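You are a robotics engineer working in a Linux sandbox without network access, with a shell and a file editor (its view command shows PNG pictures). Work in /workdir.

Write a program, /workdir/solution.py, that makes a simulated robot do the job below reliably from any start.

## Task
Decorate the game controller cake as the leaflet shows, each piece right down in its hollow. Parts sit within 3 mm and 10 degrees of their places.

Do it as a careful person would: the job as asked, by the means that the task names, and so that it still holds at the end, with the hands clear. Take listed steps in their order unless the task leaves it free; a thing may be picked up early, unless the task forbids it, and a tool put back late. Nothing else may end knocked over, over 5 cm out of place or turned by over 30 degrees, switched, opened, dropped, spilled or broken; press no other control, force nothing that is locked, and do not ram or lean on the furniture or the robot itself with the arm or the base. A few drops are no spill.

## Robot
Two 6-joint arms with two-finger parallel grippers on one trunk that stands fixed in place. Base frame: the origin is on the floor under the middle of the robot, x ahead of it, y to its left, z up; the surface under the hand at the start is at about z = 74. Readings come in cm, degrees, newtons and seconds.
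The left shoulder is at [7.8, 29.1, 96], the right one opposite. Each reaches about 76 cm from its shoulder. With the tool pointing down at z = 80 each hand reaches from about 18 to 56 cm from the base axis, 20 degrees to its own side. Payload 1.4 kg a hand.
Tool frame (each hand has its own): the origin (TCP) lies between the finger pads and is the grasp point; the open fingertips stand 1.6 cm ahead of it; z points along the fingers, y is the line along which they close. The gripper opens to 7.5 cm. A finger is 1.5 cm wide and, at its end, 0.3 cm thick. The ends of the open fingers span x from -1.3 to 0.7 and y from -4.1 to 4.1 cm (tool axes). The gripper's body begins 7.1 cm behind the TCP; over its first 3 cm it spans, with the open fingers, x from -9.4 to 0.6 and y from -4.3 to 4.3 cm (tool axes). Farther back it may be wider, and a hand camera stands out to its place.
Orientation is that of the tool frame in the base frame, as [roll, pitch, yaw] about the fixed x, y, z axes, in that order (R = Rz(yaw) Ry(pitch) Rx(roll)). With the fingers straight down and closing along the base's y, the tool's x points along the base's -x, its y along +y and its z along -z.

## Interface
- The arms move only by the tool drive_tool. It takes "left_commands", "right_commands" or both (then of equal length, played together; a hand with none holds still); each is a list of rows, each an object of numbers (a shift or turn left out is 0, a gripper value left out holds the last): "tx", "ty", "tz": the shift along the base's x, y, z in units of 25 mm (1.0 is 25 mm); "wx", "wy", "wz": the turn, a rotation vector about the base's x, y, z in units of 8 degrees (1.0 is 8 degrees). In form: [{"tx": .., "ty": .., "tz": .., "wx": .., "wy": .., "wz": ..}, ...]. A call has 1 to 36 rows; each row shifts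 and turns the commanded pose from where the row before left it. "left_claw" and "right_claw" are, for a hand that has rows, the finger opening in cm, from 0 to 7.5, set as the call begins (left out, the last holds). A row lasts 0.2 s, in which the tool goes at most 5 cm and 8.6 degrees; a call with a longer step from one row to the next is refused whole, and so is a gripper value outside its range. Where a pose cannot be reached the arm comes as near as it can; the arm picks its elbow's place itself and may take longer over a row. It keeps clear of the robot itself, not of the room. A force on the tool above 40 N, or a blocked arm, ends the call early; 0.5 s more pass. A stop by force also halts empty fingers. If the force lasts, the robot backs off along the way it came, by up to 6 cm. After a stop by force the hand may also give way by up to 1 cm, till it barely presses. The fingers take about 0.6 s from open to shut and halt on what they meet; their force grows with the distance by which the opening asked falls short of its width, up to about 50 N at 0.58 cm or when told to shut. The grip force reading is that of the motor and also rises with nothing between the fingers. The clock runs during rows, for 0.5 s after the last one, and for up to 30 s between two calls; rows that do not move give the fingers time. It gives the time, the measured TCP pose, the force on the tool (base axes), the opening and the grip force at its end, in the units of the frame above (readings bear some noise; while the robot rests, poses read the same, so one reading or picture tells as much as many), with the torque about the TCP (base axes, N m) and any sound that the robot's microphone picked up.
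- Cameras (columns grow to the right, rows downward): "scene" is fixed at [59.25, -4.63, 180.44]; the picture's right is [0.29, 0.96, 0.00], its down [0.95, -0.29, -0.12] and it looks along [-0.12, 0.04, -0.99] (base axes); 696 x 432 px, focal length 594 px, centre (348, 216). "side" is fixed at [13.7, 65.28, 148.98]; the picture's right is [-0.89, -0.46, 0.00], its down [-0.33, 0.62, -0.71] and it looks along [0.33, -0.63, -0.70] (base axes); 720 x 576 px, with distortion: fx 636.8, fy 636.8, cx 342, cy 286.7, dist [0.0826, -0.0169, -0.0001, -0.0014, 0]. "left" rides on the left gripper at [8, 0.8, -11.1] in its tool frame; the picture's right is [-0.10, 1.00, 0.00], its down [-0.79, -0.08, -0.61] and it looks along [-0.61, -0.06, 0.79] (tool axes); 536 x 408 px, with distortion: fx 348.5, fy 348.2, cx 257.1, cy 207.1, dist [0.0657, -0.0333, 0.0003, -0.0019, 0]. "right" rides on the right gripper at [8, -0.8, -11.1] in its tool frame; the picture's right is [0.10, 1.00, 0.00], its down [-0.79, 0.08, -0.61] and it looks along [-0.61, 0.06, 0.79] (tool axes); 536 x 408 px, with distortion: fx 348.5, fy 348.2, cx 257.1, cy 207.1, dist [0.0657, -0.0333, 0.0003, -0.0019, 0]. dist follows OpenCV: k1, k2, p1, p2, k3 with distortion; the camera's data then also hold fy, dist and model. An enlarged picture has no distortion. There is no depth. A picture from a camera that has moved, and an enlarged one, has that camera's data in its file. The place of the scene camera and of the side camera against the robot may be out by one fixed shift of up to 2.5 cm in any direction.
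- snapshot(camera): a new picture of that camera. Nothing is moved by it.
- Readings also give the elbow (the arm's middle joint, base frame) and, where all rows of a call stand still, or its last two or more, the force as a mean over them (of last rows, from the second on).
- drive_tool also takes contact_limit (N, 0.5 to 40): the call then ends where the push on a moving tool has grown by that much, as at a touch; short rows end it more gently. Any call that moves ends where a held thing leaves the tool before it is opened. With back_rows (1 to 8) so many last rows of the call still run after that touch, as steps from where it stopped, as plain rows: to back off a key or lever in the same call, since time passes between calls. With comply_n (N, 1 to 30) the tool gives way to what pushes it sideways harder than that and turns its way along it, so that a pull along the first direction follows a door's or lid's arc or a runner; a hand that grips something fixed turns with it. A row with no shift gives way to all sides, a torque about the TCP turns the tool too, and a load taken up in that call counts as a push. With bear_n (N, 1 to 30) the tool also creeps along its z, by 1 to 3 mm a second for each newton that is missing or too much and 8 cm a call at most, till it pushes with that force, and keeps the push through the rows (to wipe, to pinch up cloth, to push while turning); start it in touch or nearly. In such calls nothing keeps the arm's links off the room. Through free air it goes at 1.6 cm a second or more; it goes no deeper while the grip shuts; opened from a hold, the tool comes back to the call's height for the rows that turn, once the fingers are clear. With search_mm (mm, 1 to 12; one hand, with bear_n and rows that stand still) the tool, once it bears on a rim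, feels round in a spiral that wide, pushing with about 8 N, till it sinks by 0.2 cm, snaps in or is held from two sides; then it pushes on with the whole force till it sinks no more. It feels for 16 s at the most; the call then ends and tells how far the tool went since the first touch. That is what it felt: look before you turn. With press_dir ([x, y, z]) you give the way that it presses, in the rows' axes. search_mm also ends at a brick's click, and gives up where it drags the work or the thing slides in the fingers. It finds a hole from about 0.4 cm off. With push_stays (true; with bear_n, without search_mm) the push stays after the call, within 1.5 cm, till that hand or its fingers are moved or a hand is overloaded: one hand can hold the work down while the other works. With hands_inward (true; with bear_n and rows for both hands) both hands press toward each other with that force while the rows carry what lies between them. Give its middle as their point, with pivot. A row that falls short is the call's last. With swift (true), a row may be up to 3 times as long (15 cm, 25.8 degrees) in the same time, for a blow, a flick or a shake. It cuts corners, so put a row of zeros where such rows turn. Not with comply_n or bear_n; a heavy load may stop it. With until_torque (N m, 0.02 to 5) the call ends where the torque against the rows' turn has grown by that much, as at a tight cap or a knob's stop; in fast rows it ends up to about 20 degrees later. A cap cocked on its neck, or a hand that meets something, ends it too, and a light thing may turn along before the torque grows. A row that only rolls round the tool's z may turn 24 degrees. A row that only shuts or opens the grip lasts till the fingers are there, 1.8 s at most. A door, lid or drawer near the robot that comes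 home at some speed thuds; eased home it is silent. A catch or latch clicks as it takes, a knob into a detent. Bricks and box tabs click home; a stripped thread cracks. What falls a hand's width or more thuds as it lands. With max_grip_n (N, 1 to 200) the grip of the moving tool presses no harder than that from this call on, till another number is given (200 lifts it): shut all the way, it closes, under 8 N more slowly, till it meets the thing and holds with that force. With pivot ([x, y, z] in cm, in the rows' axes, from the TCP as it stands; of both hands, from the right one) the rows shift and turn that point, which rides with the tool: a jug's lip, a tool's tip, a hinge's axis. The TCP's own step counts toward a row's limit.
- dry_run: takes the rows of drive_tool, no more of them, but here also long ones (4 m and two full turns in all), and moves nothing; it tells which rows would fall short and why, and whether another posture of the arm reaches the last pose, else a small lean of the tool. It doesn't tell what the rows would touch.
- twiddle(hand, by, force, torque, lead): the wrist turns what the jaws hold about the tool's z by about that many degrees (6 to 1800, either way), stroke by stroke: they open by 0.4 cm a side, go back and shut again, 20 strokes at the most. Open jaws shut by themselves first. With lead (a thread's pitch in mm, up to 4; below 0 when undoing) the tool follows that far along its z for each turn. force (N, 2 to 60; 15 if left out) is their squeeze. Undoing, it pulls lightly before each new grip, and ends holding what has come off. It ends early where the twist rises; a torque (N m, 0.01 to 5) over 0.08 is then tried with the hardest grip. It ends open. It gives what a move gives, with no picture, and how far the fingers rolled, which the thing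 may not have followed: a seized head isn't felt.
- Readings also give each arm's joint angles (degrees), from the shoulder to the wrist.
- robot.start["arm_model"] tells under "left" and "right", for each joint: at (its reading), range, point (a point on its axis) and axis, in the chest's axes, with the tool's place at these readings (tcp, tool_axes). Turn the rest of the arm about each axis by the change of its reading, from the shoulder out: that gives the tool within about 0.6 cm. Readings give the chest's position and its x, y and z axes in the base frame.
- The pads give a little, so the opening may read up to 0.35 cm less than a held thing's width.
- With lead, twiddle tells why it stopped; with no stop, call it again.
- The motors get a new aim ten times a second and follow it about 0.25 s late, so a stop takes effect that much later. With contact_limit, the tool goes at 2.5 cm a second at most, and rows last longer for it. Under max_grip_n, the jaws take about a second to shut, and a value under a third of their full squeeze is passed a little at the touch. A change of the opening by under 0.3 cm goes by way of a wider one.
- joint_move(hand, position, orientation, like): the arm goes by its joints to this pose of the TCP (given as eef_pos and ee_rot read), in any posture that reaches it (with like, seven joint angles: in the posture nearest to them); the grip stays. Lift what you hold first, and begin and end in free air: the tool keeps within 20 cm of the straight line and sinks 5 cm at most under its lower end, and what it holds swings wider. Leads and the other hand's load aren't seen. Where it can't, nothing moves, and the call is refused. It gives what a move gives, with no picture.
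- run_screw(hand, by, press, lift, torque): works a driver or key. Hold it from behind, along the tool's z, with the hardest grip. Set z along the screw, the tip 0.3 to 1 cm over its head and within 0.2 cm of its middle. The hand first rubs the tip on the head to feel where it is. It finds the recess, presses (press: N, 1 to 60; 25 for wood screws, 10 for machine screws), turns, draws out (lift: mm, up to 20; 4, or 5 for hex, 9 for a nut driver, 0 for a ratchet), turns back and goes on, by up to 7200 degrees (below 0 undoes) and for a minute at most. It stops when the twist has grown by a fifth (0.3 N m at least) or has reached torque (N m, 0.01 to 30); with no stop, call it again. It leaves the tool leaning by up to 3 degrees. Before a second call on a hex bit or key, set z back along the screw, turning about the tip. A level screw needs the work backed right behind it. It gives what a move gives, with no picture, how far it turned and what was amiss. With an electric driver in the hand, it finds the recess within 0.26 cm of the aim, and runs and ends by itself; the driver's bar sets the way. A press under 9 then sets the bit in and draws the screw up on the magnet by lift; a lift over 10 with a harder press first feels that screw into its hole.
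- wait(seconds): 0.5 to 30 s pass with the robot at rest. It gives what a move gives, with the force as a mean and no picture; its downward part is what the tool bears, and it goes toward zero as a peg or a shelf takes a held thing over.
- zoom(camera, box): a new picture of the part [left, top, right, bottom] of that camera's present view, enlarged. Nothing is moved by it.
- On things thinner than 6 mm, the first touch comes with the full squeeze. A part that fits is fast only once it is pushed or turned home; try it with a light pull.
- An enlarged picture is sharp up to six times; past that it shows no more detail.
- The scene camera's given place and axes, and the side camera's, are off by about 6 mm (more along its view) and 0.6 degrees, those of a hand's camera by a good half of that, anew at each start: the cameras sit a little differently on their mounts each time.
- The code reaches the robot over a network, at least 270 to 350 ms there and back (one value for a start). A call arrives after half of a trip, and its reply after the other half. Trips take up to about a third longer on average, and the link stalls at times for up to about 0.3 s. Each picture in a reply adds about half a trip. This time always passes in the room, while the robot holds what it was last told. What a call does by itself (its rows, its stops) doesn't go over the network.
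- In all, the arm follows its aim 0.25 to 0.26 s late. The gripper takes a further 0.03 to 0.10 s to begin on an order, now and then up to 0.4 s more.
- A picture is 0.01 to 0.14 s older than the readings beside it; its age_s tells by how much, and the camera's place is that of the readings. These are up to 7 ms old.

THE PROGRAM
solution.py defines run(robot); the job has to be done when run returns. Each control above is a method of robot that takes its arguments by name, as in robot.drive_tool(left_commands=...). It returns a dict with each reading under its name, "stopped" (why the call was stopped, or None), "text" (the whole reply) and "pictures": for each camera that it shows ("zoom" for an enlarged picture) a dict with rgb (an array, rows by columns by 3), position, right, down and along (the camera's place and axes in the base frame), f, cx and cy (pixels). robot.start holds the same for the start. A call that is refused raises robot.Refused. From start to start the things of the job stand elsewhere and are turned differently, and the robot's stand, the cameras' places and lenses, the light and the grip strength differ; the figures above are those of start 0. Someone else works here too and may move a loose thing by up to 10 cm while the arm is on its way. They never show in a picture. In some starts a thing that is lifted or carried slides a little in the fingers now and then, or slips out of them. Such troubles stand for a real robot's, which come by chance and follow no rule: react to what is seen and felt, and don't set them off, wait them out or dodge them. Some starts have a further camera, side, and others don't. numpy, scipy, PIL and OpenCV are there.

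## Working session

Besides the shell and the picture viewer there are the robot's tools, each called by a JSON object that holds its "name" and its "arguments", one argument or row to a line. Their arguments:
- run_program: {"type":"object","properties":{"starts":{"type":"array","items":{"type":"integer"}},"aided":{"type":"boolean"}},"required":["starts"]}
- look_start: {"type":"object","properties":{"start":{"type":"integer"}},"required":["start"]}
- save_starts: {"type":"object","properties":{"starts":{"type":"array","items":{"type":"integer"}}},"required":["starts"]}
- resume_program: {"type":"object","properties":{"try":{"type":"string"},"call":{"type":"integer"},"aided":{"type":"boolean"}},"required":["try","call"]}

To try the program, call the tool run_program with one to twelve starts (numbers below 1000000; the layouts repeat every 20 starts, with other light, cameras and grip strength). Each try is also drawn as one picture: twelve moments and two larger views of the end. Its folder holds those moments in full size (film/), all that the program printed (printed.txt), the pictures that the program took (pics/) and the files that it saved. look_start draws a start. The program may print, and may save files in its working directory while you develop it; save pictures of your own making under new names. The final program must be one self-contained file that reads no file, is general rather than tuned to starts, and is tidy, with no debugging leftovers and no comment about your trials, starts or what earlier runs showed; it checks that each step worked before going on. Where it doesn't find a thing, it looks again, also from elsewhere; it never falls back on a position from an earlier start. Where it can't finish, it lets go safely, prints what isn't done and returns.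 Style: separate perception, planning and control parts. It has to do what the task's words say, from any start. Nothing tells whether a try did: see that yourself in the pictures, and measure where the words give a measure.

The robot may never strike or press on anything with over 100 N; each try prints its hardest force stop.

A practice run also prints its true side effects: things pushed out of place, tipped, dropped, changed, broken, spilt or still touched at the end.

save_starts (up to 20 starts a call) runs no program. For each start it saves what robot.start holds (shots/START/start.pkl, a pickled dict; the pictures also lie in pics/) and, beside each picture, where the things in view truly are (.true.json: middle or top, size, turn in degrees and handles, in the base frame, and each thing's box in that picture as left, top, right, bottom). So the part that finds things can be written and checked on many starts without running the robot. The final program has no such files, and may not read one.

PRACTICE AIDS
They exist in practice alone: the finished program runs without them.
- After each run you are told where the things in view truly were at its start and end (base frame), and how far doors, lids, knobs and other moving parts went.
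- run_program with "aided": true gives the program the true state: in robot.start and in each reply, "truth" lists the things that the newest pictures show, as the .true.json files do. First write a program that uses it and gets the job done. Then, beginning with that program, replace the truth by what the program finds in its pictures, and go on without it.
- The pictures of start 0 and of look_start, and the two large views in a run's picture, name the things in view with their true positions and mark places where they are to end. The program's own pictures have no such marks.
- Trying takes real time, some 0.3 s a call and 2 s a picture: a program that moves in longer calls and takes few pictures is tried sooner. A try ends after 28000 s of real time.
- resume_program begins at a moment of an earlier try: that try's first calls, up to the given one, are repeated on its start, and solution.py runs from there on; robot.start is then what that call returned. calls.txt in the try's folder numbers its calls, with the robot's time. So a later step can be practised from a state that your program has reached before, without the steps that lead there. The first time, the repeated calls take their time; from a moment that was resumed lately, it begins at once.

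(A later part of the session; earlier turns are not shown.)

```bash
cd /workdir; cat src/a_geometry.py src/b_models.py
```

```text
import itertools
from contextlib import suppress
from dataclasses import dataclass, field, replace
from functools import cache, cached_property

import cv2
import numpy as np
from scipy import ndimage
from scipy.linalg import block_diag
from scipy.optimize import least_squares
from scipy.spatial.transform import Rotation

# =====================================================================================================================
# Geometry. Lengths are in cm, angles in radians, poses are 4 x 4 matrices.
# =====================================================================================================================

DEG = np.pi / 180
EX, EY, EZ = np.eye(3)
SHOULDER = 1  # the number of the first pitch joint


class Setback(Exception):
    """Something went otherwise than planned; it is worth looking again and making a new plan."""


def unit(v):
    v = np.asarray(v, float)
    return v / np.maximum(np.linalg.norm(v, axis=-1, keepdims=True), 1e-12)


def turn(vector):
    """Rotation matrix (or matrices) of a rotation vector (or vectors)."""
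    return Rotation.from_rotvec(np.asarray(vector, float)).as_matrix()


def turn_vector(matrix):
    return Rotation.from_matrix(matrix).as_rotvec()


def about(axis, angle):
    """Rotations about the x, y or z axis (0, 1 or 2) by an array of angles."""
    c, s = np.cos(angle), np.sin(angle)
    i, j = (axis + 1) % 3, (axis + 2) % 3
    matrix = np.zeros(np.shape(angle) + (3, 3))
    matrix[..., axis, axis] = 1
    matrix[..., i, i], matrix[..., i, j], matrix[..., j, i], matrix[..., j, j] = c, -s, s, c
    return matrix


def pose(rotation=np.eye(3), position=np.zeros(3)):
    rotation, position = np.asarray(rotation, float), np.asarray(position, float)
    matrix = np.zeros(np.broadcast_shapes(rotation.shape[:-2], position.shape[:-1]) + (4, 4))
    matrix[..., :3, :3], matrix[..., :3, 3], matrix[..., 3, 3] = rotation, position, 1
    return matrix


def inverse(matrix):
    rotation = np.swapaxes(matrix[..., :3, :3], -1, -2)
    return pose(rotation, -(rotation @ matrix[..., :3, 3:])[..., 0])


def carry(matrix, points):
    """The points of a frame, seen from outside it."""
    return np.asarray(points, float) @ np.swapaxes(matrix[..., :3, :3], -1, -2) + matrix[..., None, :3, 3]


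def shifted(matrix, shift):
    return pose(matrix[..., :3, :3], matrix[..., :3, 3] + shift)


def nudged(matrix, step):
    """The pose shifted by step[:3] and turned about its own origin by step[3:], both in outer axes."""
    return pose(turn(step[3:]) @ matrix[:3, :3], matrix[:3, 3] + step[:3])


def difference(to, start):
    """The step that nudges the pose `start` to the pose `to`."""
    return np.r_[to[:3, 3] - start[:3, 3], turn_vector(to[:3, :3] @ start[:3, :3].T)]


def angle_between(a, b):
    return np.arccos(np.clip(np.sum(unit(a) * unit(b), -1), -1, 1))


def wrapped(angle):
    return (angle + np.pi) % (2 * np.pi) - np.pi


class Kinematics:
    """Closed-form kinematics of one arm.

    Its six angles are the swing, three pitches, the side lean and the roll; all are signed alike for both arms.
    """

    DOWN = np.diag([-1.0, 1.0, -1.0])
    MOVING = [0, 1, 3, 4, 5, 6]

    def __init__(self, model, chest):
        points, axes = np.array(model["point"])[self.MOVING], np.array(model["axis"])[self.MOVING]
        tool = np.array(model["tool_axes"]).T
        out = np.cross(axes[1], EZ)
        along = np.linalg.lstsq(np.c_[axes[4], -axes[5]], points[5] - points[4], rcond=None)[0][0]
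        wrist = points[4] + along * axes[4]
        links = [points[2] - points[1], points[3] - points[2], wrist - points[3]]
        self.base = np.r_[points[0, :2], points[1, 2]] + chest
        self.offset = (points[1] - points[0]) @ out
        self.lengths = np.linalg.norm(links, axis=1)
        self.tcp = tool.T @ (model["tcp"] - wrist)
        self.sign = np.sign([axes[0, 2], 1, 1, 1, axes[4] @ np.cross(links[2], axes[1]), -axes[5] @ tool[:, 2]])
        self.zero = np.array([0, 0, 0, 0, 90, 0])
        at = self.from_readings(model["at"])
        self.crank = at[1] + at[2] - np.arctan2(links[1] @ out, links[1][2])
        ends = [self.from_readings(end) for end in np.array(model["range"]).T]
        self.low, self.high = np.min(ends, 0) + 2 * DEG, np.max(ends, 0) - 2 * DEG
        self.low[2] = max(self.low[2], self.crank + 18 * DEG)  # the elbow is never to be straight

    def from_readings(self, degrees):
        return self.sign * (np.array(degrees)[self.MOVING] - self.zero) * DEG

    def to_readings(self, q):
        return np.insert(self.sign * q / DEG + self.zero, 2, 0)

    def joints(self, q):
        """Places of the shoulder, the elbow, the wrist's pitch joint and the wrist's centre: (..., 4, 3)."""
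        out = np.stack([np.cos(q[..., 0]), np.sin(q[..., 0]), 0 * q[..., 0]], -1)
        pitches = np.cumsum(q[..., 1:4], -1) - [0, self.crank, 0]
        links = self.lengths[:, None] * (np.sin(pitches)[..., None] * out[..., None, :] + np.cos(pitches)[..., None] * EZ)
        shoulder = (self.base + self.offset * out)[..., None, :]
        return np.concatenate([shoulder, shoulder + np.cumsum(links, -2)], -2)

    def forward(self, q):
        q = np.asarray(q, float)
        rotation = (about(2, q[..., 0]) @ about(1, q[..., 1:4].sum(-1) - np.pi) @ about(0, q[..., 4])
                    @ about(2, q[..., 5]) @ self.DOWN)
        return pose(rotation, self.joints(q)[..., 3, :] + rotation @ self.tcp)

    def solve(self, tool):
        """Elbow-up angles for tool poses; NaN where the arm is too short."""
        wrist = tool[..., :3, 3] - tool[..., :3, :3] @ self.tcp - self.base
        swing = np.arctan2(wrist[..., 1], wrist[..., 0])
        m = about(2, -swing) @ tool[..., :3, :3] @ self.DOWN
        pitch = np.arctan2(m[..., 0, 2], m[..., 2, 2]) + np.pi
        lean, roll = -np.arcsin(np.clip(m[..., 1, 2], -1, 1)), np.arctan2(m[..., 1, 0], m[..., 1, 1])
        a, b, c = self.lengths
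        out = np.hypot(wrist[..., 0], wrist[..., 1]) - self.offset - c * np.sin(pitch)
        up = wrist[..., 2] - c * np.cos(pitch)
        cosine = (out ** 2 + up ** 2 - a * a - b * b) / (2 * a * b)
        bend = np.arccos(np.where(np.abs(cosine) <= 1, cosine, np.nan))
        shoulder = np.arctan2(out, up) - np.arctan2(b * np.sin(bend), a + b * np.cos(bend))
        elbow = bend + self.crank
        return np.stack([swing, shoulder, elbow, pitch - shoulder - elbow, lean, roll], -1)

    def room(self, q):
        """How far the angles are from the nearest end of their ranges."""
        return np.nan_to_num(np.minimum(q - self.low, self.high - q), nan=-1.0).min(-1)

    def limited(self, q):
        return np.clip(q, self.low, self.high)

# =====================================================================================================================
# Shapes of the pieces, the cake and the gripper, and what the leaflet asks for.
# =====================================================================================================================


def revolved(profile):
    """Points of a round body about the z axis, from (radius, height) pairs."""
    angles = np.linspace(0, 2 * np.pi, 32, endpoint=False)
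    return np.array([(r * np.cos(a), r * np.sin(a), z) for r, z in profile for a in angles])


def rounded_box(size, radius):
    signs = np.array(list(itertools.product((-1, 1), repeat=3)))
    ways = unit(list(itertools.product((0, 1), repeat=3))[1:])
    return (signs[:, None] * (np.array(size) / 2 - radius + radius * ways)).reshape(-1, 3)


def yaws(count):
    return about(2, np.arange(count) * 2 * np.pi / count)


@dataclass
class Pinch:
    """Two opposite faces, or lines, at which fingers can hold a shape; they lie along x and z of the frame."""

    frame: np.ndarray
    width: float
    half: tuple  # half their size along x and z
    cost: float = 0.0


@dataclass(eq=False)
class Shape:
    """A union of convex parts about its middle, with z up when it stands as it should."""

    parts: list
    alike: np.ndarray = field(default_factory=lambda: yaws(1))  # turns that leave it looking the same
    rests: tuple = ()  # its axes that point up when it lies still on a level surface, the upright one first
    pinches: tuple = ()
    round: bool = False

    def __post_init__(self):
        self.points = np.vstack(self.parts)
        self.size = np.ptp(self.points, axis=0)
        self.radius = np.linalg.norm(self.points, axis=1).max()

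    def area(self):
        """About how large its main colour shows from any side."""
        return 1.1 * np.prod(np.ptp(self.parts[0] if self.round else self.points, axis=0)) ** (2 / 3)

    def drop(self, rotation):
        """How far its lowest point is under its middle."""
        return -(rotation[..., 2, :] @ self.points.T).min(-1)


OVER = about(0, np.pi)
BUTTON = Shape([revolved([(0.87, -0.95), (0.995, -0.79), (0.995, 0.66), (0.76, 0.9), (0, 0.96)])], yaws(36), (EZ, EX, -EZ),
               (Pinch(pose(position=-0.07 * EZ), 2.0, (0, 0.72)),), True)
BAR = Shape([rounded_box((2.6, 1.2, 1.8), 0.15)], np.r_[yaws(2), yaws(2) @ OVER], (EZ, EY, EX),
            (Pinch(pose(), 1.2, (1.15, 0.75)), Pinch(pose(about(2, 90 * DEG)), 2.6, (0.45, 0.75))))
CROSS = Shape([rounded_box((5, 1.7, 1.8), 0.15), rounded_box((1.7, 5, 1.8), 0.15)], np.r_[yaws(4), yaws(4) @ OVER],
              (EZ, EX, unit([1, 1, 0])), (Pinch(pose(), 5.0, (0.7, 0.75)), Pinch(pose(position=1.7 * EX), 1.7, (0.65, 0.75), 2)))
STICK = Shape([revolved([(1.6, 1.2), (1.6, 2.08), (1.3, 2.3), (0, 2.45)]),
               revolved([(0.62, -2.45), (0.7, -2.37), (0.7, 1.2)])], yaws(36), (EZ, unit([0.97, 0, 0.24]), -EZ),
              (Pinch(pose(position=1.64 * EZ), 3.2, (0, 0.44)), Pinch(pose(position=-0.6 * EZ), 1.4, (0, 1.7), 0.5)), True)
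BOARD = Shape([rounded_box((17, 19, 1), 0.2)])
HOLDER = Shape([rounded_box((11, 3, 1.8), 0.05)])
HOLDER_ON_BOARD = pose(position=(0, 5, 1.4))


@dataclass(eq=False)
class Thing:
    name: str
    shape: Shape
    colours: tuple  # for each part of the shape, the names of the colours that it may show
    pose: np.ndarray = None
    sure: bool = False  # whether the pose is from a close look, with nothing having happened since

    def parts(self):
        return [carry(self.pose, part) for part in self.shape.parts]


@dataclass(eq=False)
class Hollow:
    """A hollow in the cake's frame: x along the cake toward the buttons, y away from the grips, z = 0 at the top."""

    piece: str
    place: tuple
    depth: float
    rim: np.ndarray  # counterclockwise, about the place

    def seat(self):
        """The pose of its piece when that is right down in it."""
        return pose(position=(*self.place, PIECES[self.piece][0].size[2] / 2 - self.depth))

    def rim_points(self):
        return np.c_[self.rim + self.place, np.zeros(len(self.rim))]


def ring(radius):
    return revolved([(radius, 0)])[:, :2]


def quarters(corners):
    return np.vstack([np.array(corners) @ rotation[:2, :2].T for rotation in yaws(4)])


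PIECES = {"cross": (CROSS, ("black", "black")), "bar": (BAR, ("white",)), "stick": (STICK, ("brown", "tan")),
          **{colour + " button": (BUTTON, (colour,)) for colour in ("orange", "pink", "green", "yellow", "red")}}
SLOT = np.array([(1.38, -0.68), (1.38, 0.68), (-1.38, 0.68), (-1.38, -0.68)])
STEPS = [
    [Hollow("cross", (-8.8, 2.5), 0.6, quarters([(2.58, -0.93), (2.58, 0.93), (0.93, 0.93)]))],
    [Hollow("bar", (x, 3.7), 0.6, SLOT) for x in (-2, 2)],
    [Hollow(colour + " button", place, 0.6, ring(1.08)) for colour, place in
     (("orange", (6.3, 2.5)), ("pink", (8.8, 5)), ("green", (11.3, 2.5)), ("yellow", (8.8, 0)))],
    [Hollow("stick", (x, -2.3), 2.0, ring(0.78)) for x in (-4, 4)],
]
HOLLOWS = [hollow for step in STEPS for hollow in step]

TABLE_LEVEL, CAKE_HEIGHT, TRAY_HEIGHT = 74.0, 6.0, 0.9
CAKE_HALF = np.array([(0, -5.7), (6.5, -6), (7.8, -6.4), (9.9, -8.2), (11.2, -8.5), (12.7, -8.2), (13.8, -7), (14.2, -4.3),
                      (13.6, 2.9), (12.6, 5.7), (11.4, 7), (9.5, 7.9), (7.5, 7.95), (3.5, 6.9)])
CAKE_TOP = np.c_[np.r_[CAKE_HALF, CAKE_HALF[:0:-1] * [-1, 1]], np.zeros(2 * len(CAKE_HALF) - 1)]
CAKE_BODY = np.r_[CAKE_TOP, CAKE_TOP * 1.05 - (CAKE_HEIGHT - TRAY_HEIGHT) * EZ]
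TRAY = rounded_box((32, 21, TRAY_HEIGHT), 0) + (TRAY_HEIGHT / 2 - CAKE_HEIGHT) * EZ

# Sections of a finger from the tip back: z, the two ends in x, and its thickness at these two ends.
FINGER = np.array([(1.6, 0.55, -0.6, 0.25, 0.25), (-1.4, 0.6, -3.4, 0.8, 0.8), (-3.5, 0.6, -5.35, 1.75, 1.2),
                   (-4.5, 0.6, -6.85, 2.15, 1.5), (-5.2, 0.6, -9.3, 2.45, 1.5), (-7.4, 0.6, -9.3, 2.7, 2.7)])


def finger_parts(opening):
    sections = [np.array([(near, 0, z), (far, 0, z), (near, thick, z), (far, thin, z)]) + opening / 2 * EY
                for z, near, far, thick, thin in FINGER]
    return [np.r_[a, b] * [1, side, 1] for a, b in zip(sections, sections[1:]) for side in (-1, 1)]


def gripper_parts(opening):
    """Convex parts of the gripper in the tool's frame: the fingers, the body and the wrist."""
    body = rounded_box((10, 2 * max(4.3, opening / 2 + 2.7), 4.4), 0) + [-4.4, 0, -7.9]
    wrist = rounded_box((10, 7, 12), 1.5) + [-6, 0, -16]
    return finger_parts(opening) + [body, wrist]


def lattice(xs, ys, zs):
    return np.array(list(itertools.product(xs, ys, zs)), float)


def finger_section(z):
    """The two ends of a finger in x, and its thickness there, at these depths."""
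    return [np.interp(-z, -FINGER[:, 0], column) for column in FINGER[:, 1:].T]


def gripper_surface():
    """Points all over the shut gripper and its camera, from the fingertips back, and the way each moves on opening."""
    z = np.array([1.6, 1.1, 0.4, -0.5, -1.4, -2.4, -3.5, -4.8])
    near, far, thick, thin = finger_section(z)
    lines = [(near, thick), (far, thin), (near, 0 * z), (far, 0 * z)]
    finger = np.stack([np.c_[x, y + 1e-6, z] * [1, side, 1] for x, y in lines for side in (-1, 1)], 1).reshape(-1, 3)
    moving = np.r_[finger, lattice((0.6, -4.4, -9.4), (-2.7, 2.7), (-6.5,))]
    fixed = np.r_[lattice(np.linspace(0.6, -9.4, 4), np.linspace(-4.3, 4.3, 4), (-5.7,)),
                  lattice((1.5, -10), (-3, 3), (-10, -16)), lattice((5,), (-1.5, 1.5), (-13,)), CAMERA_BOX]
    return np.r_[moving, fixed], np.r_[np.sign(moving) * EY, 0 * fixed]


def gripper_points(openings, count=None):
    points, ways = GRIPPER_SURFACE
    return points[:count] + np.asarray(openings)[..., None, None] / 2 * ways[:count]


CAMERA_BOX = lattice((-1.1, 1.1), (-1.9, 1.9), (-1.1, 1.1)) @ about(1, 37 * DEG) + [8.65, 0, -11.9]
GRIPPER_SURFACE, TIP_POINTS = gripper_surface(), 24
# Balls that hold the hand, in the tool's frame, and the radius of those that hold the links.
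HAND_BALLS = np.array([(-1, 0, -1.5, 4.5), (-4.4, 0, -7, 7), (-3, 0, -14, 7), (8, 0, -12.5, 3.2)])
LINK_RADIUS = 5.5
HAND_MIDDLE = (-3, 0, -12)  # of its weight
BEAM = lattice((0, 18), (-46, 46), (76, 87.5))  # on which the arms stand, with a margin
```

```bash
cd /workdir; cat src/g_planning.py
```

```text
# =====================================================================================================================
# Planning: where an arm can stand, how it gets there, from where it looks, and how it holds a piece.
# =====================================================================================================================

OPEN = 7.5
PICK_GAP, RELEASE_GAP = 0.65, 0.3  # between each open finger and the piece
TRAVEL_GAP, ARM_GAP = 1.5, 4.5  # between a travelling arm and the things, and between the arms
HOVER = 0.8  # how far over its hollow a piece is lined up
REGRASP_COST = 6.0


def balls(body, angles):
    """Middles and radii of balls that hold the arm; those of the links come first."""
    joints = body.kinematics.joints(angles)
    links = [joints[..., :3, :] + part * np.diff(joints, axis=-2) for part in (1 / 3, 2 / 3, 1)]
    middles = np.concatenate(links + [carry(body.tool(angles), HAND_BALLS[:, :3])], -2)
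    return middles, np.r_[[LINK_RADIUS] * 9, HAND_BALLS[:, 3]]


def gap_between(first, second):
    distances = np.linalg.norm(first[0][..., None, :] - second[0], axis=-1)
    return (distances - first[1][:, None] - second[1]).min((-2, -1))


def path_along(start, corners, step):
    """Joint angles on the straight ways from the start through the corners, at most this angle apart."""
    legs = [np.linspace(a, b, int(np.abs(b - a).max() / step) + 2)[1:] for a, b in zip([start, *corners], corners)]
    return np.vstack([start, *legs])


def raised(angles, height):
    """Angles at which the tool is about so much higher and turned alike."""
    return angles + height / 42 * np.array([0, -1, 0, 1, 0, 0])


def over(limit, value):
    return np.maximum(value - limit, 0)


def looking_down(elevation, unlike=(), angle=50, axis=EZ):
    """Cost of a view: it should be near, so many degrees over the plane across an axis, and at an angle to some others."""
    def cost(rays, distances):
        alike = sum((over(angle_between(rays, ray) / DEG, angle) / 15) ** 2 for ray in unlike)
        return ((np.arcsin(np.abs(0.9999 * rays @ axis)) / DEG - elevation) / 10) ** 2 + distances / 6 + alike
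    return cost


def looking_along(direction, distance):
    """Cost of a view that should have this direction and distance."""
    def cost(rays, distances):
        return (angle_between(rays, direction) / (12 * DEG)) ** 2 + ((distances - distance) / 6) ** 2
    return cost


@dataclass
class Grasps:
    """Ways to hold a piece."""

    tools: np.ndarray  # poses of the tool in the piece's frame
    widths: np.ndarray
    bulks: np.ndarray  # in the tool's frame, the direction toward any part of the piece that is wider than that
    costs: np.ndarray

    def __getitem__(self, index):
        return Grasps(self.tools[index], self.widths[index], self.bulks[index], self.costs[index])


def on_pad(points, margin):
    near, far = finger_section(points[..., 2])[:2]
    return (points[..., 2] < FINGER[0, 0] - margin) & (points[..., 0] < near - margin) & (points[..., 0] > far + margin)


@cache
def grasps_of(shape):
    """All grasps in which the pads cover enough of a pinch and meet nothing else of the piece."""
    found = []
    for pinch in shape.pinches:
        face = lattice(*(np.unique(np.linspace(-half, half, 21)) for half in (pinch.half[0], 0, pinch.half[1])))
        bites = lattice(np.unique(pinch.half[0] * np.array([-0.7, 0, 0.7])), [0], pinch.half[1] * np.array([-1, -0.7, -0.35, 0, 0.35, 0.7, 1]))
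        inner = [carry(inverse(pinch.frame), (part[:, None] * t + part * (1 - t)).reshape(-1, 3))
                 for part in shape.parts for t in (0.5, 0.8)]
        wider = np.unique(np.round([p * [1, 0, 1] for p in np.vstack(inner) if abs(p[1]) > pinch.width / 2 + 0.05], 1), axis=0)
        twofold, bulk = not shape.round and not pinch.frame[:3, 3].any(), unit(wider.reshape(-1, 3).sum(0))
        for rotation in about(1, np.arange(0, 180 if twofold else 360, 7.5) * DEG):
            tools = pose(rotation, bites - 1.15 * rotation[:, 2])
            covered = on_pad(carry(inverse(tools), face), 0.05)
            spans = [np.linalg.norm(np.ptp(face[row], axis=0)) * (0.7 if pinch.half[0] else 1) if row.any() else 0
                     for row in covered]
            free = ~on_pad(carry(inverse(tools), wider.reshape(-1, 3)), -0.25).any(1)
            found += [(pinch.frame @ tool, pinch.width, bulk @ rotation, pinch.cost + 5 * over(span, 0.85) + 0.4 * abs(bite[0]))
                      for tool, span, bite, clear in zip(tools, spans, bites, free) if clear and span > 0.38]
    return Grasps(*map(np.array, zip(*found)))


def levelled(shape, place):
    """The same place; a round shape is turned about its axis till its y is level."""
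    if not shape.round or abs(place[2, 2]) > 0.999:
        return place
    return place @ pose(about(2, np.arctan2(place[2, 1], place[2, 0])))


def gripped(shape, relative):
    """The pose in the tool's frame that a piece takes when the flat pads close on it at this pose."""
    closing = relative[1, :3] * [1, 1, 0]
    axis = unit(closing if shape.round else closing * (np.abs(closing) == np.abs(closing).max()))
    way = np.cross(relative[:3, :3] @ axis, EY)
    return pose(turn(unit(way) * np.arcsin(np.linalg.norm(way))) @ relative[:3, :3], relative[:3, 3] * [1, 0, 1])


@dataclass
class Stances:
    """For each grasp, the best joint angles at which it holds a piece at some place, that place, and their cost."""

    costs: np.ndarray
    angles: np.ndarray
    places: np.ndarray


class Planner:
    """Plans among what a scene holds, leaving out the piece that is being handled."""

    MARGINS = (0, 0.25, 0.5, 0.75, 1.25, 2, 3)

    def __init__(self, scene, piece=None):
        self.scene, self.piece = scene, piece
        heights = scene.heights(piece)
        self.layers = [cv2.dilate(heights, disc(margin / CELL)) for margin in self.MARGINS]
        self.walls = distances_from(heights > scene.table + 30)

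    def clearance(self, points):
        """How far points are from the things under and beside them, up to the widest margin."""
        index, height = np.ravel_multi_index(cells(points), PLAN.shape[:2]), np.float32(points[..., 2])
        gap = np.minimum(height - self.layers[0].take(index), self.MARGINS[-1])
        for layer, margin in zip(self.layers[1:], self.MARGINS):
            gap = np.minimum(gap, np.maximum(height - layer.take(index), margin + CELL / 2))
        return gap

    def gaps(self, body, angles, openings):
        """Clearance of the fingertips, and of the rest of the arm, which needs more the farther back it is."""
        gaps = self.clearance(carry(body.tool(angles), gripper_points(openings)))
        gaps = gaps - 0.04 * over(2, np.linalg.norm(gripper_points(0), axis=-1))
        links = self.walls[cells(body.kinematics.joints(angles))].min(-1) - LINK_RADIUS
        return gaps[..., :TIP_POINTS].min(-1), np.minimum(gaps[..., TIP_POINTS:].min(-1), links)

    def headroom(self, arm, path):
        """Clearance of the arm and its load along a path, as if the whole table were as high as the cake."""
        tools = arm.body.tool(path)
        points = carry(tools, np.r_[gripper_points(arm.opening), arm.load_points()])
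        return np.min([*self.gaps(arm.body, path, arm.opening), points[..., 2].min(-1) - self.scene.cake[2, 3],
                       self.clearance(points[:, len(GRIPPER_SURFACE[0]) - 1:]).min(-1)], 0)

    def ascent(self, arm, angles):
        """Joint angles on the way straight up from these, till the arm is free to travel."""
        path = arm.body.angles(shifted(arm.body.tool(angles), np.arange(0, 14, 0.5)[:, None] * EZ))
        path = arm.kinematics.limited(path[:max(1, np.argmin(np.r_[arm.kinematics.room(path) > -8 * DEG, False]))])
        return path[:1 + np.argmax(np.r_[self.headroom(arm, path)[:-1] > TRAVEL_GAP + 0.2, True])]

    def is_clear(self, arm, path):
        gap, room = self.headroom(arm, path), arm.kinematics.room(path)
        from_other = gap_between(balls(arm.body, path), balls(arm.other.body, arm.other.angles))
        return (gap.min() >= min(TRAVEL_GAP, gap[0] - 0.1, gap[-1] - 0.1) and room.min() >= min(0, room[0], room[-1]) - 1e-6
                and from_other.min() >= min(ARM_GAP, from_other[0] - 0.3))

    def routes(self, arm, goal):
        """Corners of the clear ways to the goal, the lowest first."""
        start = arm.angles
        ways = [[goal]] + [[raised(start, up), raised(goal, down), goal] for up, down in
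                           sorted(itertools.product((0, 3, 6, 10, 15), repeat=2), key=sum)[1:]]
        ways += [[raised(start, up), arm.home, raised(goal, down), goal] for up, down in itertools.product((0, 5, 12), repeat=2)]
        ways = (arm.kinematics.limited(corners) for corners in ways)
        return (corners for corners in ways if self.is_clear(arm, path_along(start, corners, 1.2 * DEG)))

    def viewpoints(self, arm, target, radius, cost, others):
        """Joint angles from which the arm's camera sees a target of this radius, the best first.

        The cost is a function of the directions of view and of the distances. `others` are the other arm's angles.
        """
        body, toward = arm.body, target - arm.body.kinematics.base
        headings = np.arctan2(toward[1], toward[0]) + np.arange(-105, 106, 15) * DEG
        rotations = about(2, headings)[:, None] @ about(1, np.arange(15, -50, -7.5) * DEG) @ Kinematics.DOWN
        looks = unit([(0, -0.33, 1), (0.35, -0.36, 1), (-0.35, -0.36, 1), (0, -0.05, 1)][:3 + (arm.opening > 7)])
        rotations, looks, distances = map(np.array, zip(*itertools.product(rotations.reshape(-1, 3, 3), looks, (19, 23, 28, 34, 42, 50))))
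        rays = (rotations @ body.mount[:3, :3] @ looks[..., None])[..., 0]
        angles = body.angles(pose(rotations, target - distances[:, None] * rays - rotations @ body.mount[:3, 3]))
        room = body.kinematics.room(angles)
        costs = cost(rays, distances) + np.abs(looks[:, 0]) + 0.5 * np.abs(angles - arm.angles).max(-1) + np.exp(-room / (6 * DEG))
        order = np.argsort(np.where(room > 2.5 * DEG, costs, np.inf))[:min(900, np.sum(room > 2.5 * DEG))]
        angles, rays, costs = angles[order], rays[order], costs[order]
        line = target - rays[:, None] * (radius + np.arange(0.5, 19, 0.7))[:, None]
        middles, radii = balls(arm.other.body, others)
        costs += 8 * over(np.minimum(self.clearance(line).min(1), gap_between((line, np.zeros(27)), (middles[:-4], radii[:-4]))), 1.0)
        costs += 2 * over(gap_between((line, np.zeros(27)), (middles[-3:], radii[-3:])), 0)
        free = (self.headroom(arm, angles) > TRAVEL_GAP + 0.5) & (gap_between(balls(body, angles), (middles, radii)) > ARM_GAP + 2.5)
        return angles[free][np.argsort(costs[free])]


class Handling(Planner):
    """Plans how one piece gets into one hollow, by way of the table where it needs a new grasp or the other hand."""

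    def __init__(self, scene, arms, piece, hollow, tried):
        super().__init__(scene, piece)
        self.arms, self.hollow, self.shape, self.grasps = arms, hollow, piece.shape, grasps_of(piece.shape)
        self.tried = tried  # arms and their angles, which count as less good for another time

    def stances(self, arm, places, grasps, gap, exact=False):
        """The best stances for holding a piece at any of the places with the fingers this much apart from it.

        An exact stance is one for fine work, with a well bent elbow and the camera high enough to see.
        """
        body, kinematics = arm.body, arm.body.kinematics
        places = (np.reshape(places, (-1, 1, 4, 4)) @ pose(self.shape.alike)).reshape(-1, 4, 4)
        slants, downs = (places[:, 2, :3] @ grasps.tools[:, :3, axis].T for axis in (1, 2))
        which, grasp = np.nonzero((np.abs(slants) < np.sin(22 * DEG)) & (downs < -np.cos((48 if exact else 55) * DEG)))
        tools, openings = places[which] @ grasps.tools[grasp], np.minimum(grasps.widths[grasp] + 2 * gap, OPEN)
        keep = self.clearance(carry(tools, gripper_points(openings, 4))).min(-1, initial=1) > 0.12
        keep &= np.sum(tools[:, 2, :3] * grasps.bulks[grasp], 1) < 0.4
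        which, grasp, tools, openings = which[keep], grasp[keep], tools[keep], openings[keep]
        angles, above = body.angles(tools), body.angles(shifted(tools, 4 * EZ))
        room = np.minimum(kinematics.room(angles), kinematics.room(above))
        keep = room > 2 * DEG
        which, grasp, angles, room, openings = which[keep], grasp[keep], angles[keep], room[keep], openings[keep]
        tips, rest = self.gaps(body, angles, openings)
        bend, lean = angles[:, 2] - kinematics.crank, np.arccos(-downs[which, grasp])
        costs = (4 * np.exp(-tips / 0.25) + 4 * np.exp(-rest / 0.4) + 2 * np.exp(-room / (6 * DEG))
                 + (slants[which, grasp] / 0.2) ** 2 + (1 + 2 * exact) * (over(bend, 50 * DEG) / (25 * DEG)) ** 2
                 + exact * (over(25 * DEG, lean) / (16 * DEG)) ** 2 + 0.3 * lean + 0.15 * np.abs(angles[:, 4:]).sum(1))
        costs += sum(2.5 * (np.abs(angles - used).max(1) < 10 * DEG) for user, used in self.tried if user is arm)
        hand = (carry(body.tool(angles), HAND_BALLS[:, :3]), HAND_BALLS[:, 3])
        costs[(tips < 0.12) | (rest < 0.2) | (gap_between(hand, balls(arm.other.body, arm.other.home)) < ARM_GAP + 0.5)] = np.inf
        count = len(grasps.costs)
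        best = Stances(np.full(count, np.inf), np.zeros((count, 6)), np.zeros((count, 4, 4)))
        order = np.argsort(-costs)
        best.costs[grasp[order]], best.angles[grasp[order]] = costs[order], angles[order]
        best.places[grasp[order]] = places[which[order]]
        return best

    def insertions(self, arm, grasps):
        return self.stances(arm, shifted(self.scene.cake @ self.hollow.seat(), 0.25 * EZ), grasps, RELEASE_GAP, True)

    def free_spots(self):
        """Points on the table or a board, clear of everything, within easy reach of one arm or of both."""
        heights, scene = self.layers[0], self.scene
        flat = (cv2.dilate(heights, disc(1)) - heights < 0.1) & (heights < scene.table + 1.1) & scene.open
        space = distances_from(~flat | footprint(carry(scene.cake, TRAY)))
        merit = 2 * np.minimum(space, 6) + np.minimum(distances_from(heights > scene.table + 3), 13)
        merit, spots = np.where(space > self.shape.radius + 1.2, merit, -np.inf), []
        reaches = [np.abs(np.linalg.norm(PLAN - arm.body.kinematics.base[:2], axis=-1) - 34) for arm in self.arms]
        for reach in 2 * (reaches + [np.max(reaches, 0)]):
            index = np.unravel_index(np.argmax(merit - 0.7 * reach), merit.shape)
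            if np.isfinite(merit[index]):
                spots.append(np.r_[PLAN[index], heights[index]])
                merit = np.where(np.linalg.norm(PLAN - PLAN[index], axis=-1) < 7, -np.inf, merit)
        return spots

    def layovers(self):
        """Poses in which the piece can be left, each followed by leaning poses that fall into it, and their costs."""
        shape, spots, found = self.shape, self.free_spots(), []
        for number, rest in enumerate(shape.rests[:2]):
            rotations = yaws(12) @ raising(rest)
            wobbly = shape is STICK and number == 0
            for spot, rotation in itertools.product(spots, rotations[distinct(shape, rotations, 10 * DEG)]):
                axes = [axis for axis in rotation.T[:2] if abs(axis[2]) < 0.1 and not wobbly]
                leaning = np.array([rotation] + [turn(way * 13 * DEG * axis) @ rotation for axis in axes for way in (-1, 1)])
                found.append((pose(leaning, spot + shape.drop(leaning)[:, None] * EZ), REGRASP_COST * (1 + wobbly)))
        return found

    def puts(self, arm, places, grasps):
        """Stances for leaving the piece at a layover: level if that is as easy, else leaning."""
        level, leaning = (self.stances(arm, some, grasps, PICK_GAP) for some in (places[:1], places[1:]))
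        better = leaning.costs + 1 < level.costs
        return level.costs, Stances(np.where(better, leaning.costs + 1, level.costs),
                                    np.where(better[:, None], leaning.angles, level.angles),
                                    np.where(better[:, None, None], leaning.places, level.places))

    @cached_property
    def direct(self):
        """For each arm and grasp, what it costs to put the piece straight into the hollow."""
        return np.array([self.insertions(arm, self.grasps).costs for arm in self.arms])

    @cached_property
    def prospects(self):
        """The layovers with what it costs from each till the piece is in, and that cost for each arm and grasp."""
        layovers, onward = self.layovers(), self.direct
        if not layovers:
            return [], onward
        both = [[self.puts(arm, places, self.grasps) for arm in self.arms] for places, _ in layovers]
        picks, puts = np.moveaxis([[(pick, put.costs) for pick, put in row] for row in both], 2, 0)
        for _ in range(3):
            values = np.array([cost for _, cost in layovers]) + (picks + self.grasps.costs + onward).min((1, 2))
            onward = np.minimum(self.direct, (puts + values[:, None, None]).min(0))
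        return [(places, value) for (places, _), value in zip(layovers, values) if np.isfinite(value)], onward

    def choose_grasp(self):
        """The arm, its angles and the grasp that leads to the hollow most easily; None if none does."""
        place = levelled(self.shape, self.piece.pose)
        askew = [nudged(place, np.r_[0, 0, 0, tilt * way + 5 * DEG * EZ * (index % 2)])
                 for tilt in (7 * DEG, 14 * DEG) for index, way in enumerate(yaws(10)[:, :, 0])]
        for places in (place, askew):
            picks = [self.stances(arm, places, self.grasps, PICK_GAP) for arm in self.arms]
            start = np.array([pick.costs for pick in picks]) + self.grasps.costs
            if start.min() < 8:
                break
        totals = start + self.direct
        if totals.min() > start.min() + 2 * REGRASP_COST:
            totals = start + self.prospects[1]
        number, grasp = np.unravel_index(np.argmin(totals), totals.shape)
        if np.isfinite(totals.min()):
            return self.arms[number], picks[number].angles[grasp], self.grasps[[grasp]]
        return None

    def choose_destination(self, arm, may_insert):
        """Where the arm should take what it holds: its angles, the piece's pose, and whether that is the hollow."""
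        held = replace(arm.grasp, tools=inverse(arm.hold)[None])
        best = insertion = self.insertions(arm, held)
        cost = best.costs[0] if may_insert else np.inf
        if cost > 2 * REGRASP_COST:
            for places, value in self.prospects[0]:
                _, put = self.puts(arm, places, held)
                if put.costs[0] + value < cost:
                    best, cost = put, put.costs[0] + value
        return (best.angles[0], best.places[0], best is insertion) if np.isfinite(cost) else (*self.refuge(arm), False)

    def refuge(self, arm):
        """The arm's angles and the piece's pose for leaving it anyhow on a free spot, as low as the fingers allow."""
        options = []
        for spot in self.free_spots():
            toward = spot - arm.kinematics.base
            rotation = about(2, np.arctan2(toward[1], toward[0])) @ about(1, -10 * DEG) @ Kinematics.DOWN
            lowest = (np.r_[arm.load_points(), gripper_points(0, 4) + 0.3 * EZ] @ rotation[2]).min()
            tool = pose(rotation, spot - lowest * EZ)
            angles = arm.body.angles(tool)
            if arm.kinematics.room(angles) > 0:
                options.append((min(self.gaps(arm.body, angles, OPEN)[1], 1) - 0.01 * np.linalg.norm(toward), angles, tool @ arm.hold))
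        if not options:
            raise Setback(f"there is nowhere to put the {self.piece.name}")
        return max(options, key=lambda option: option[0])[1:]
```

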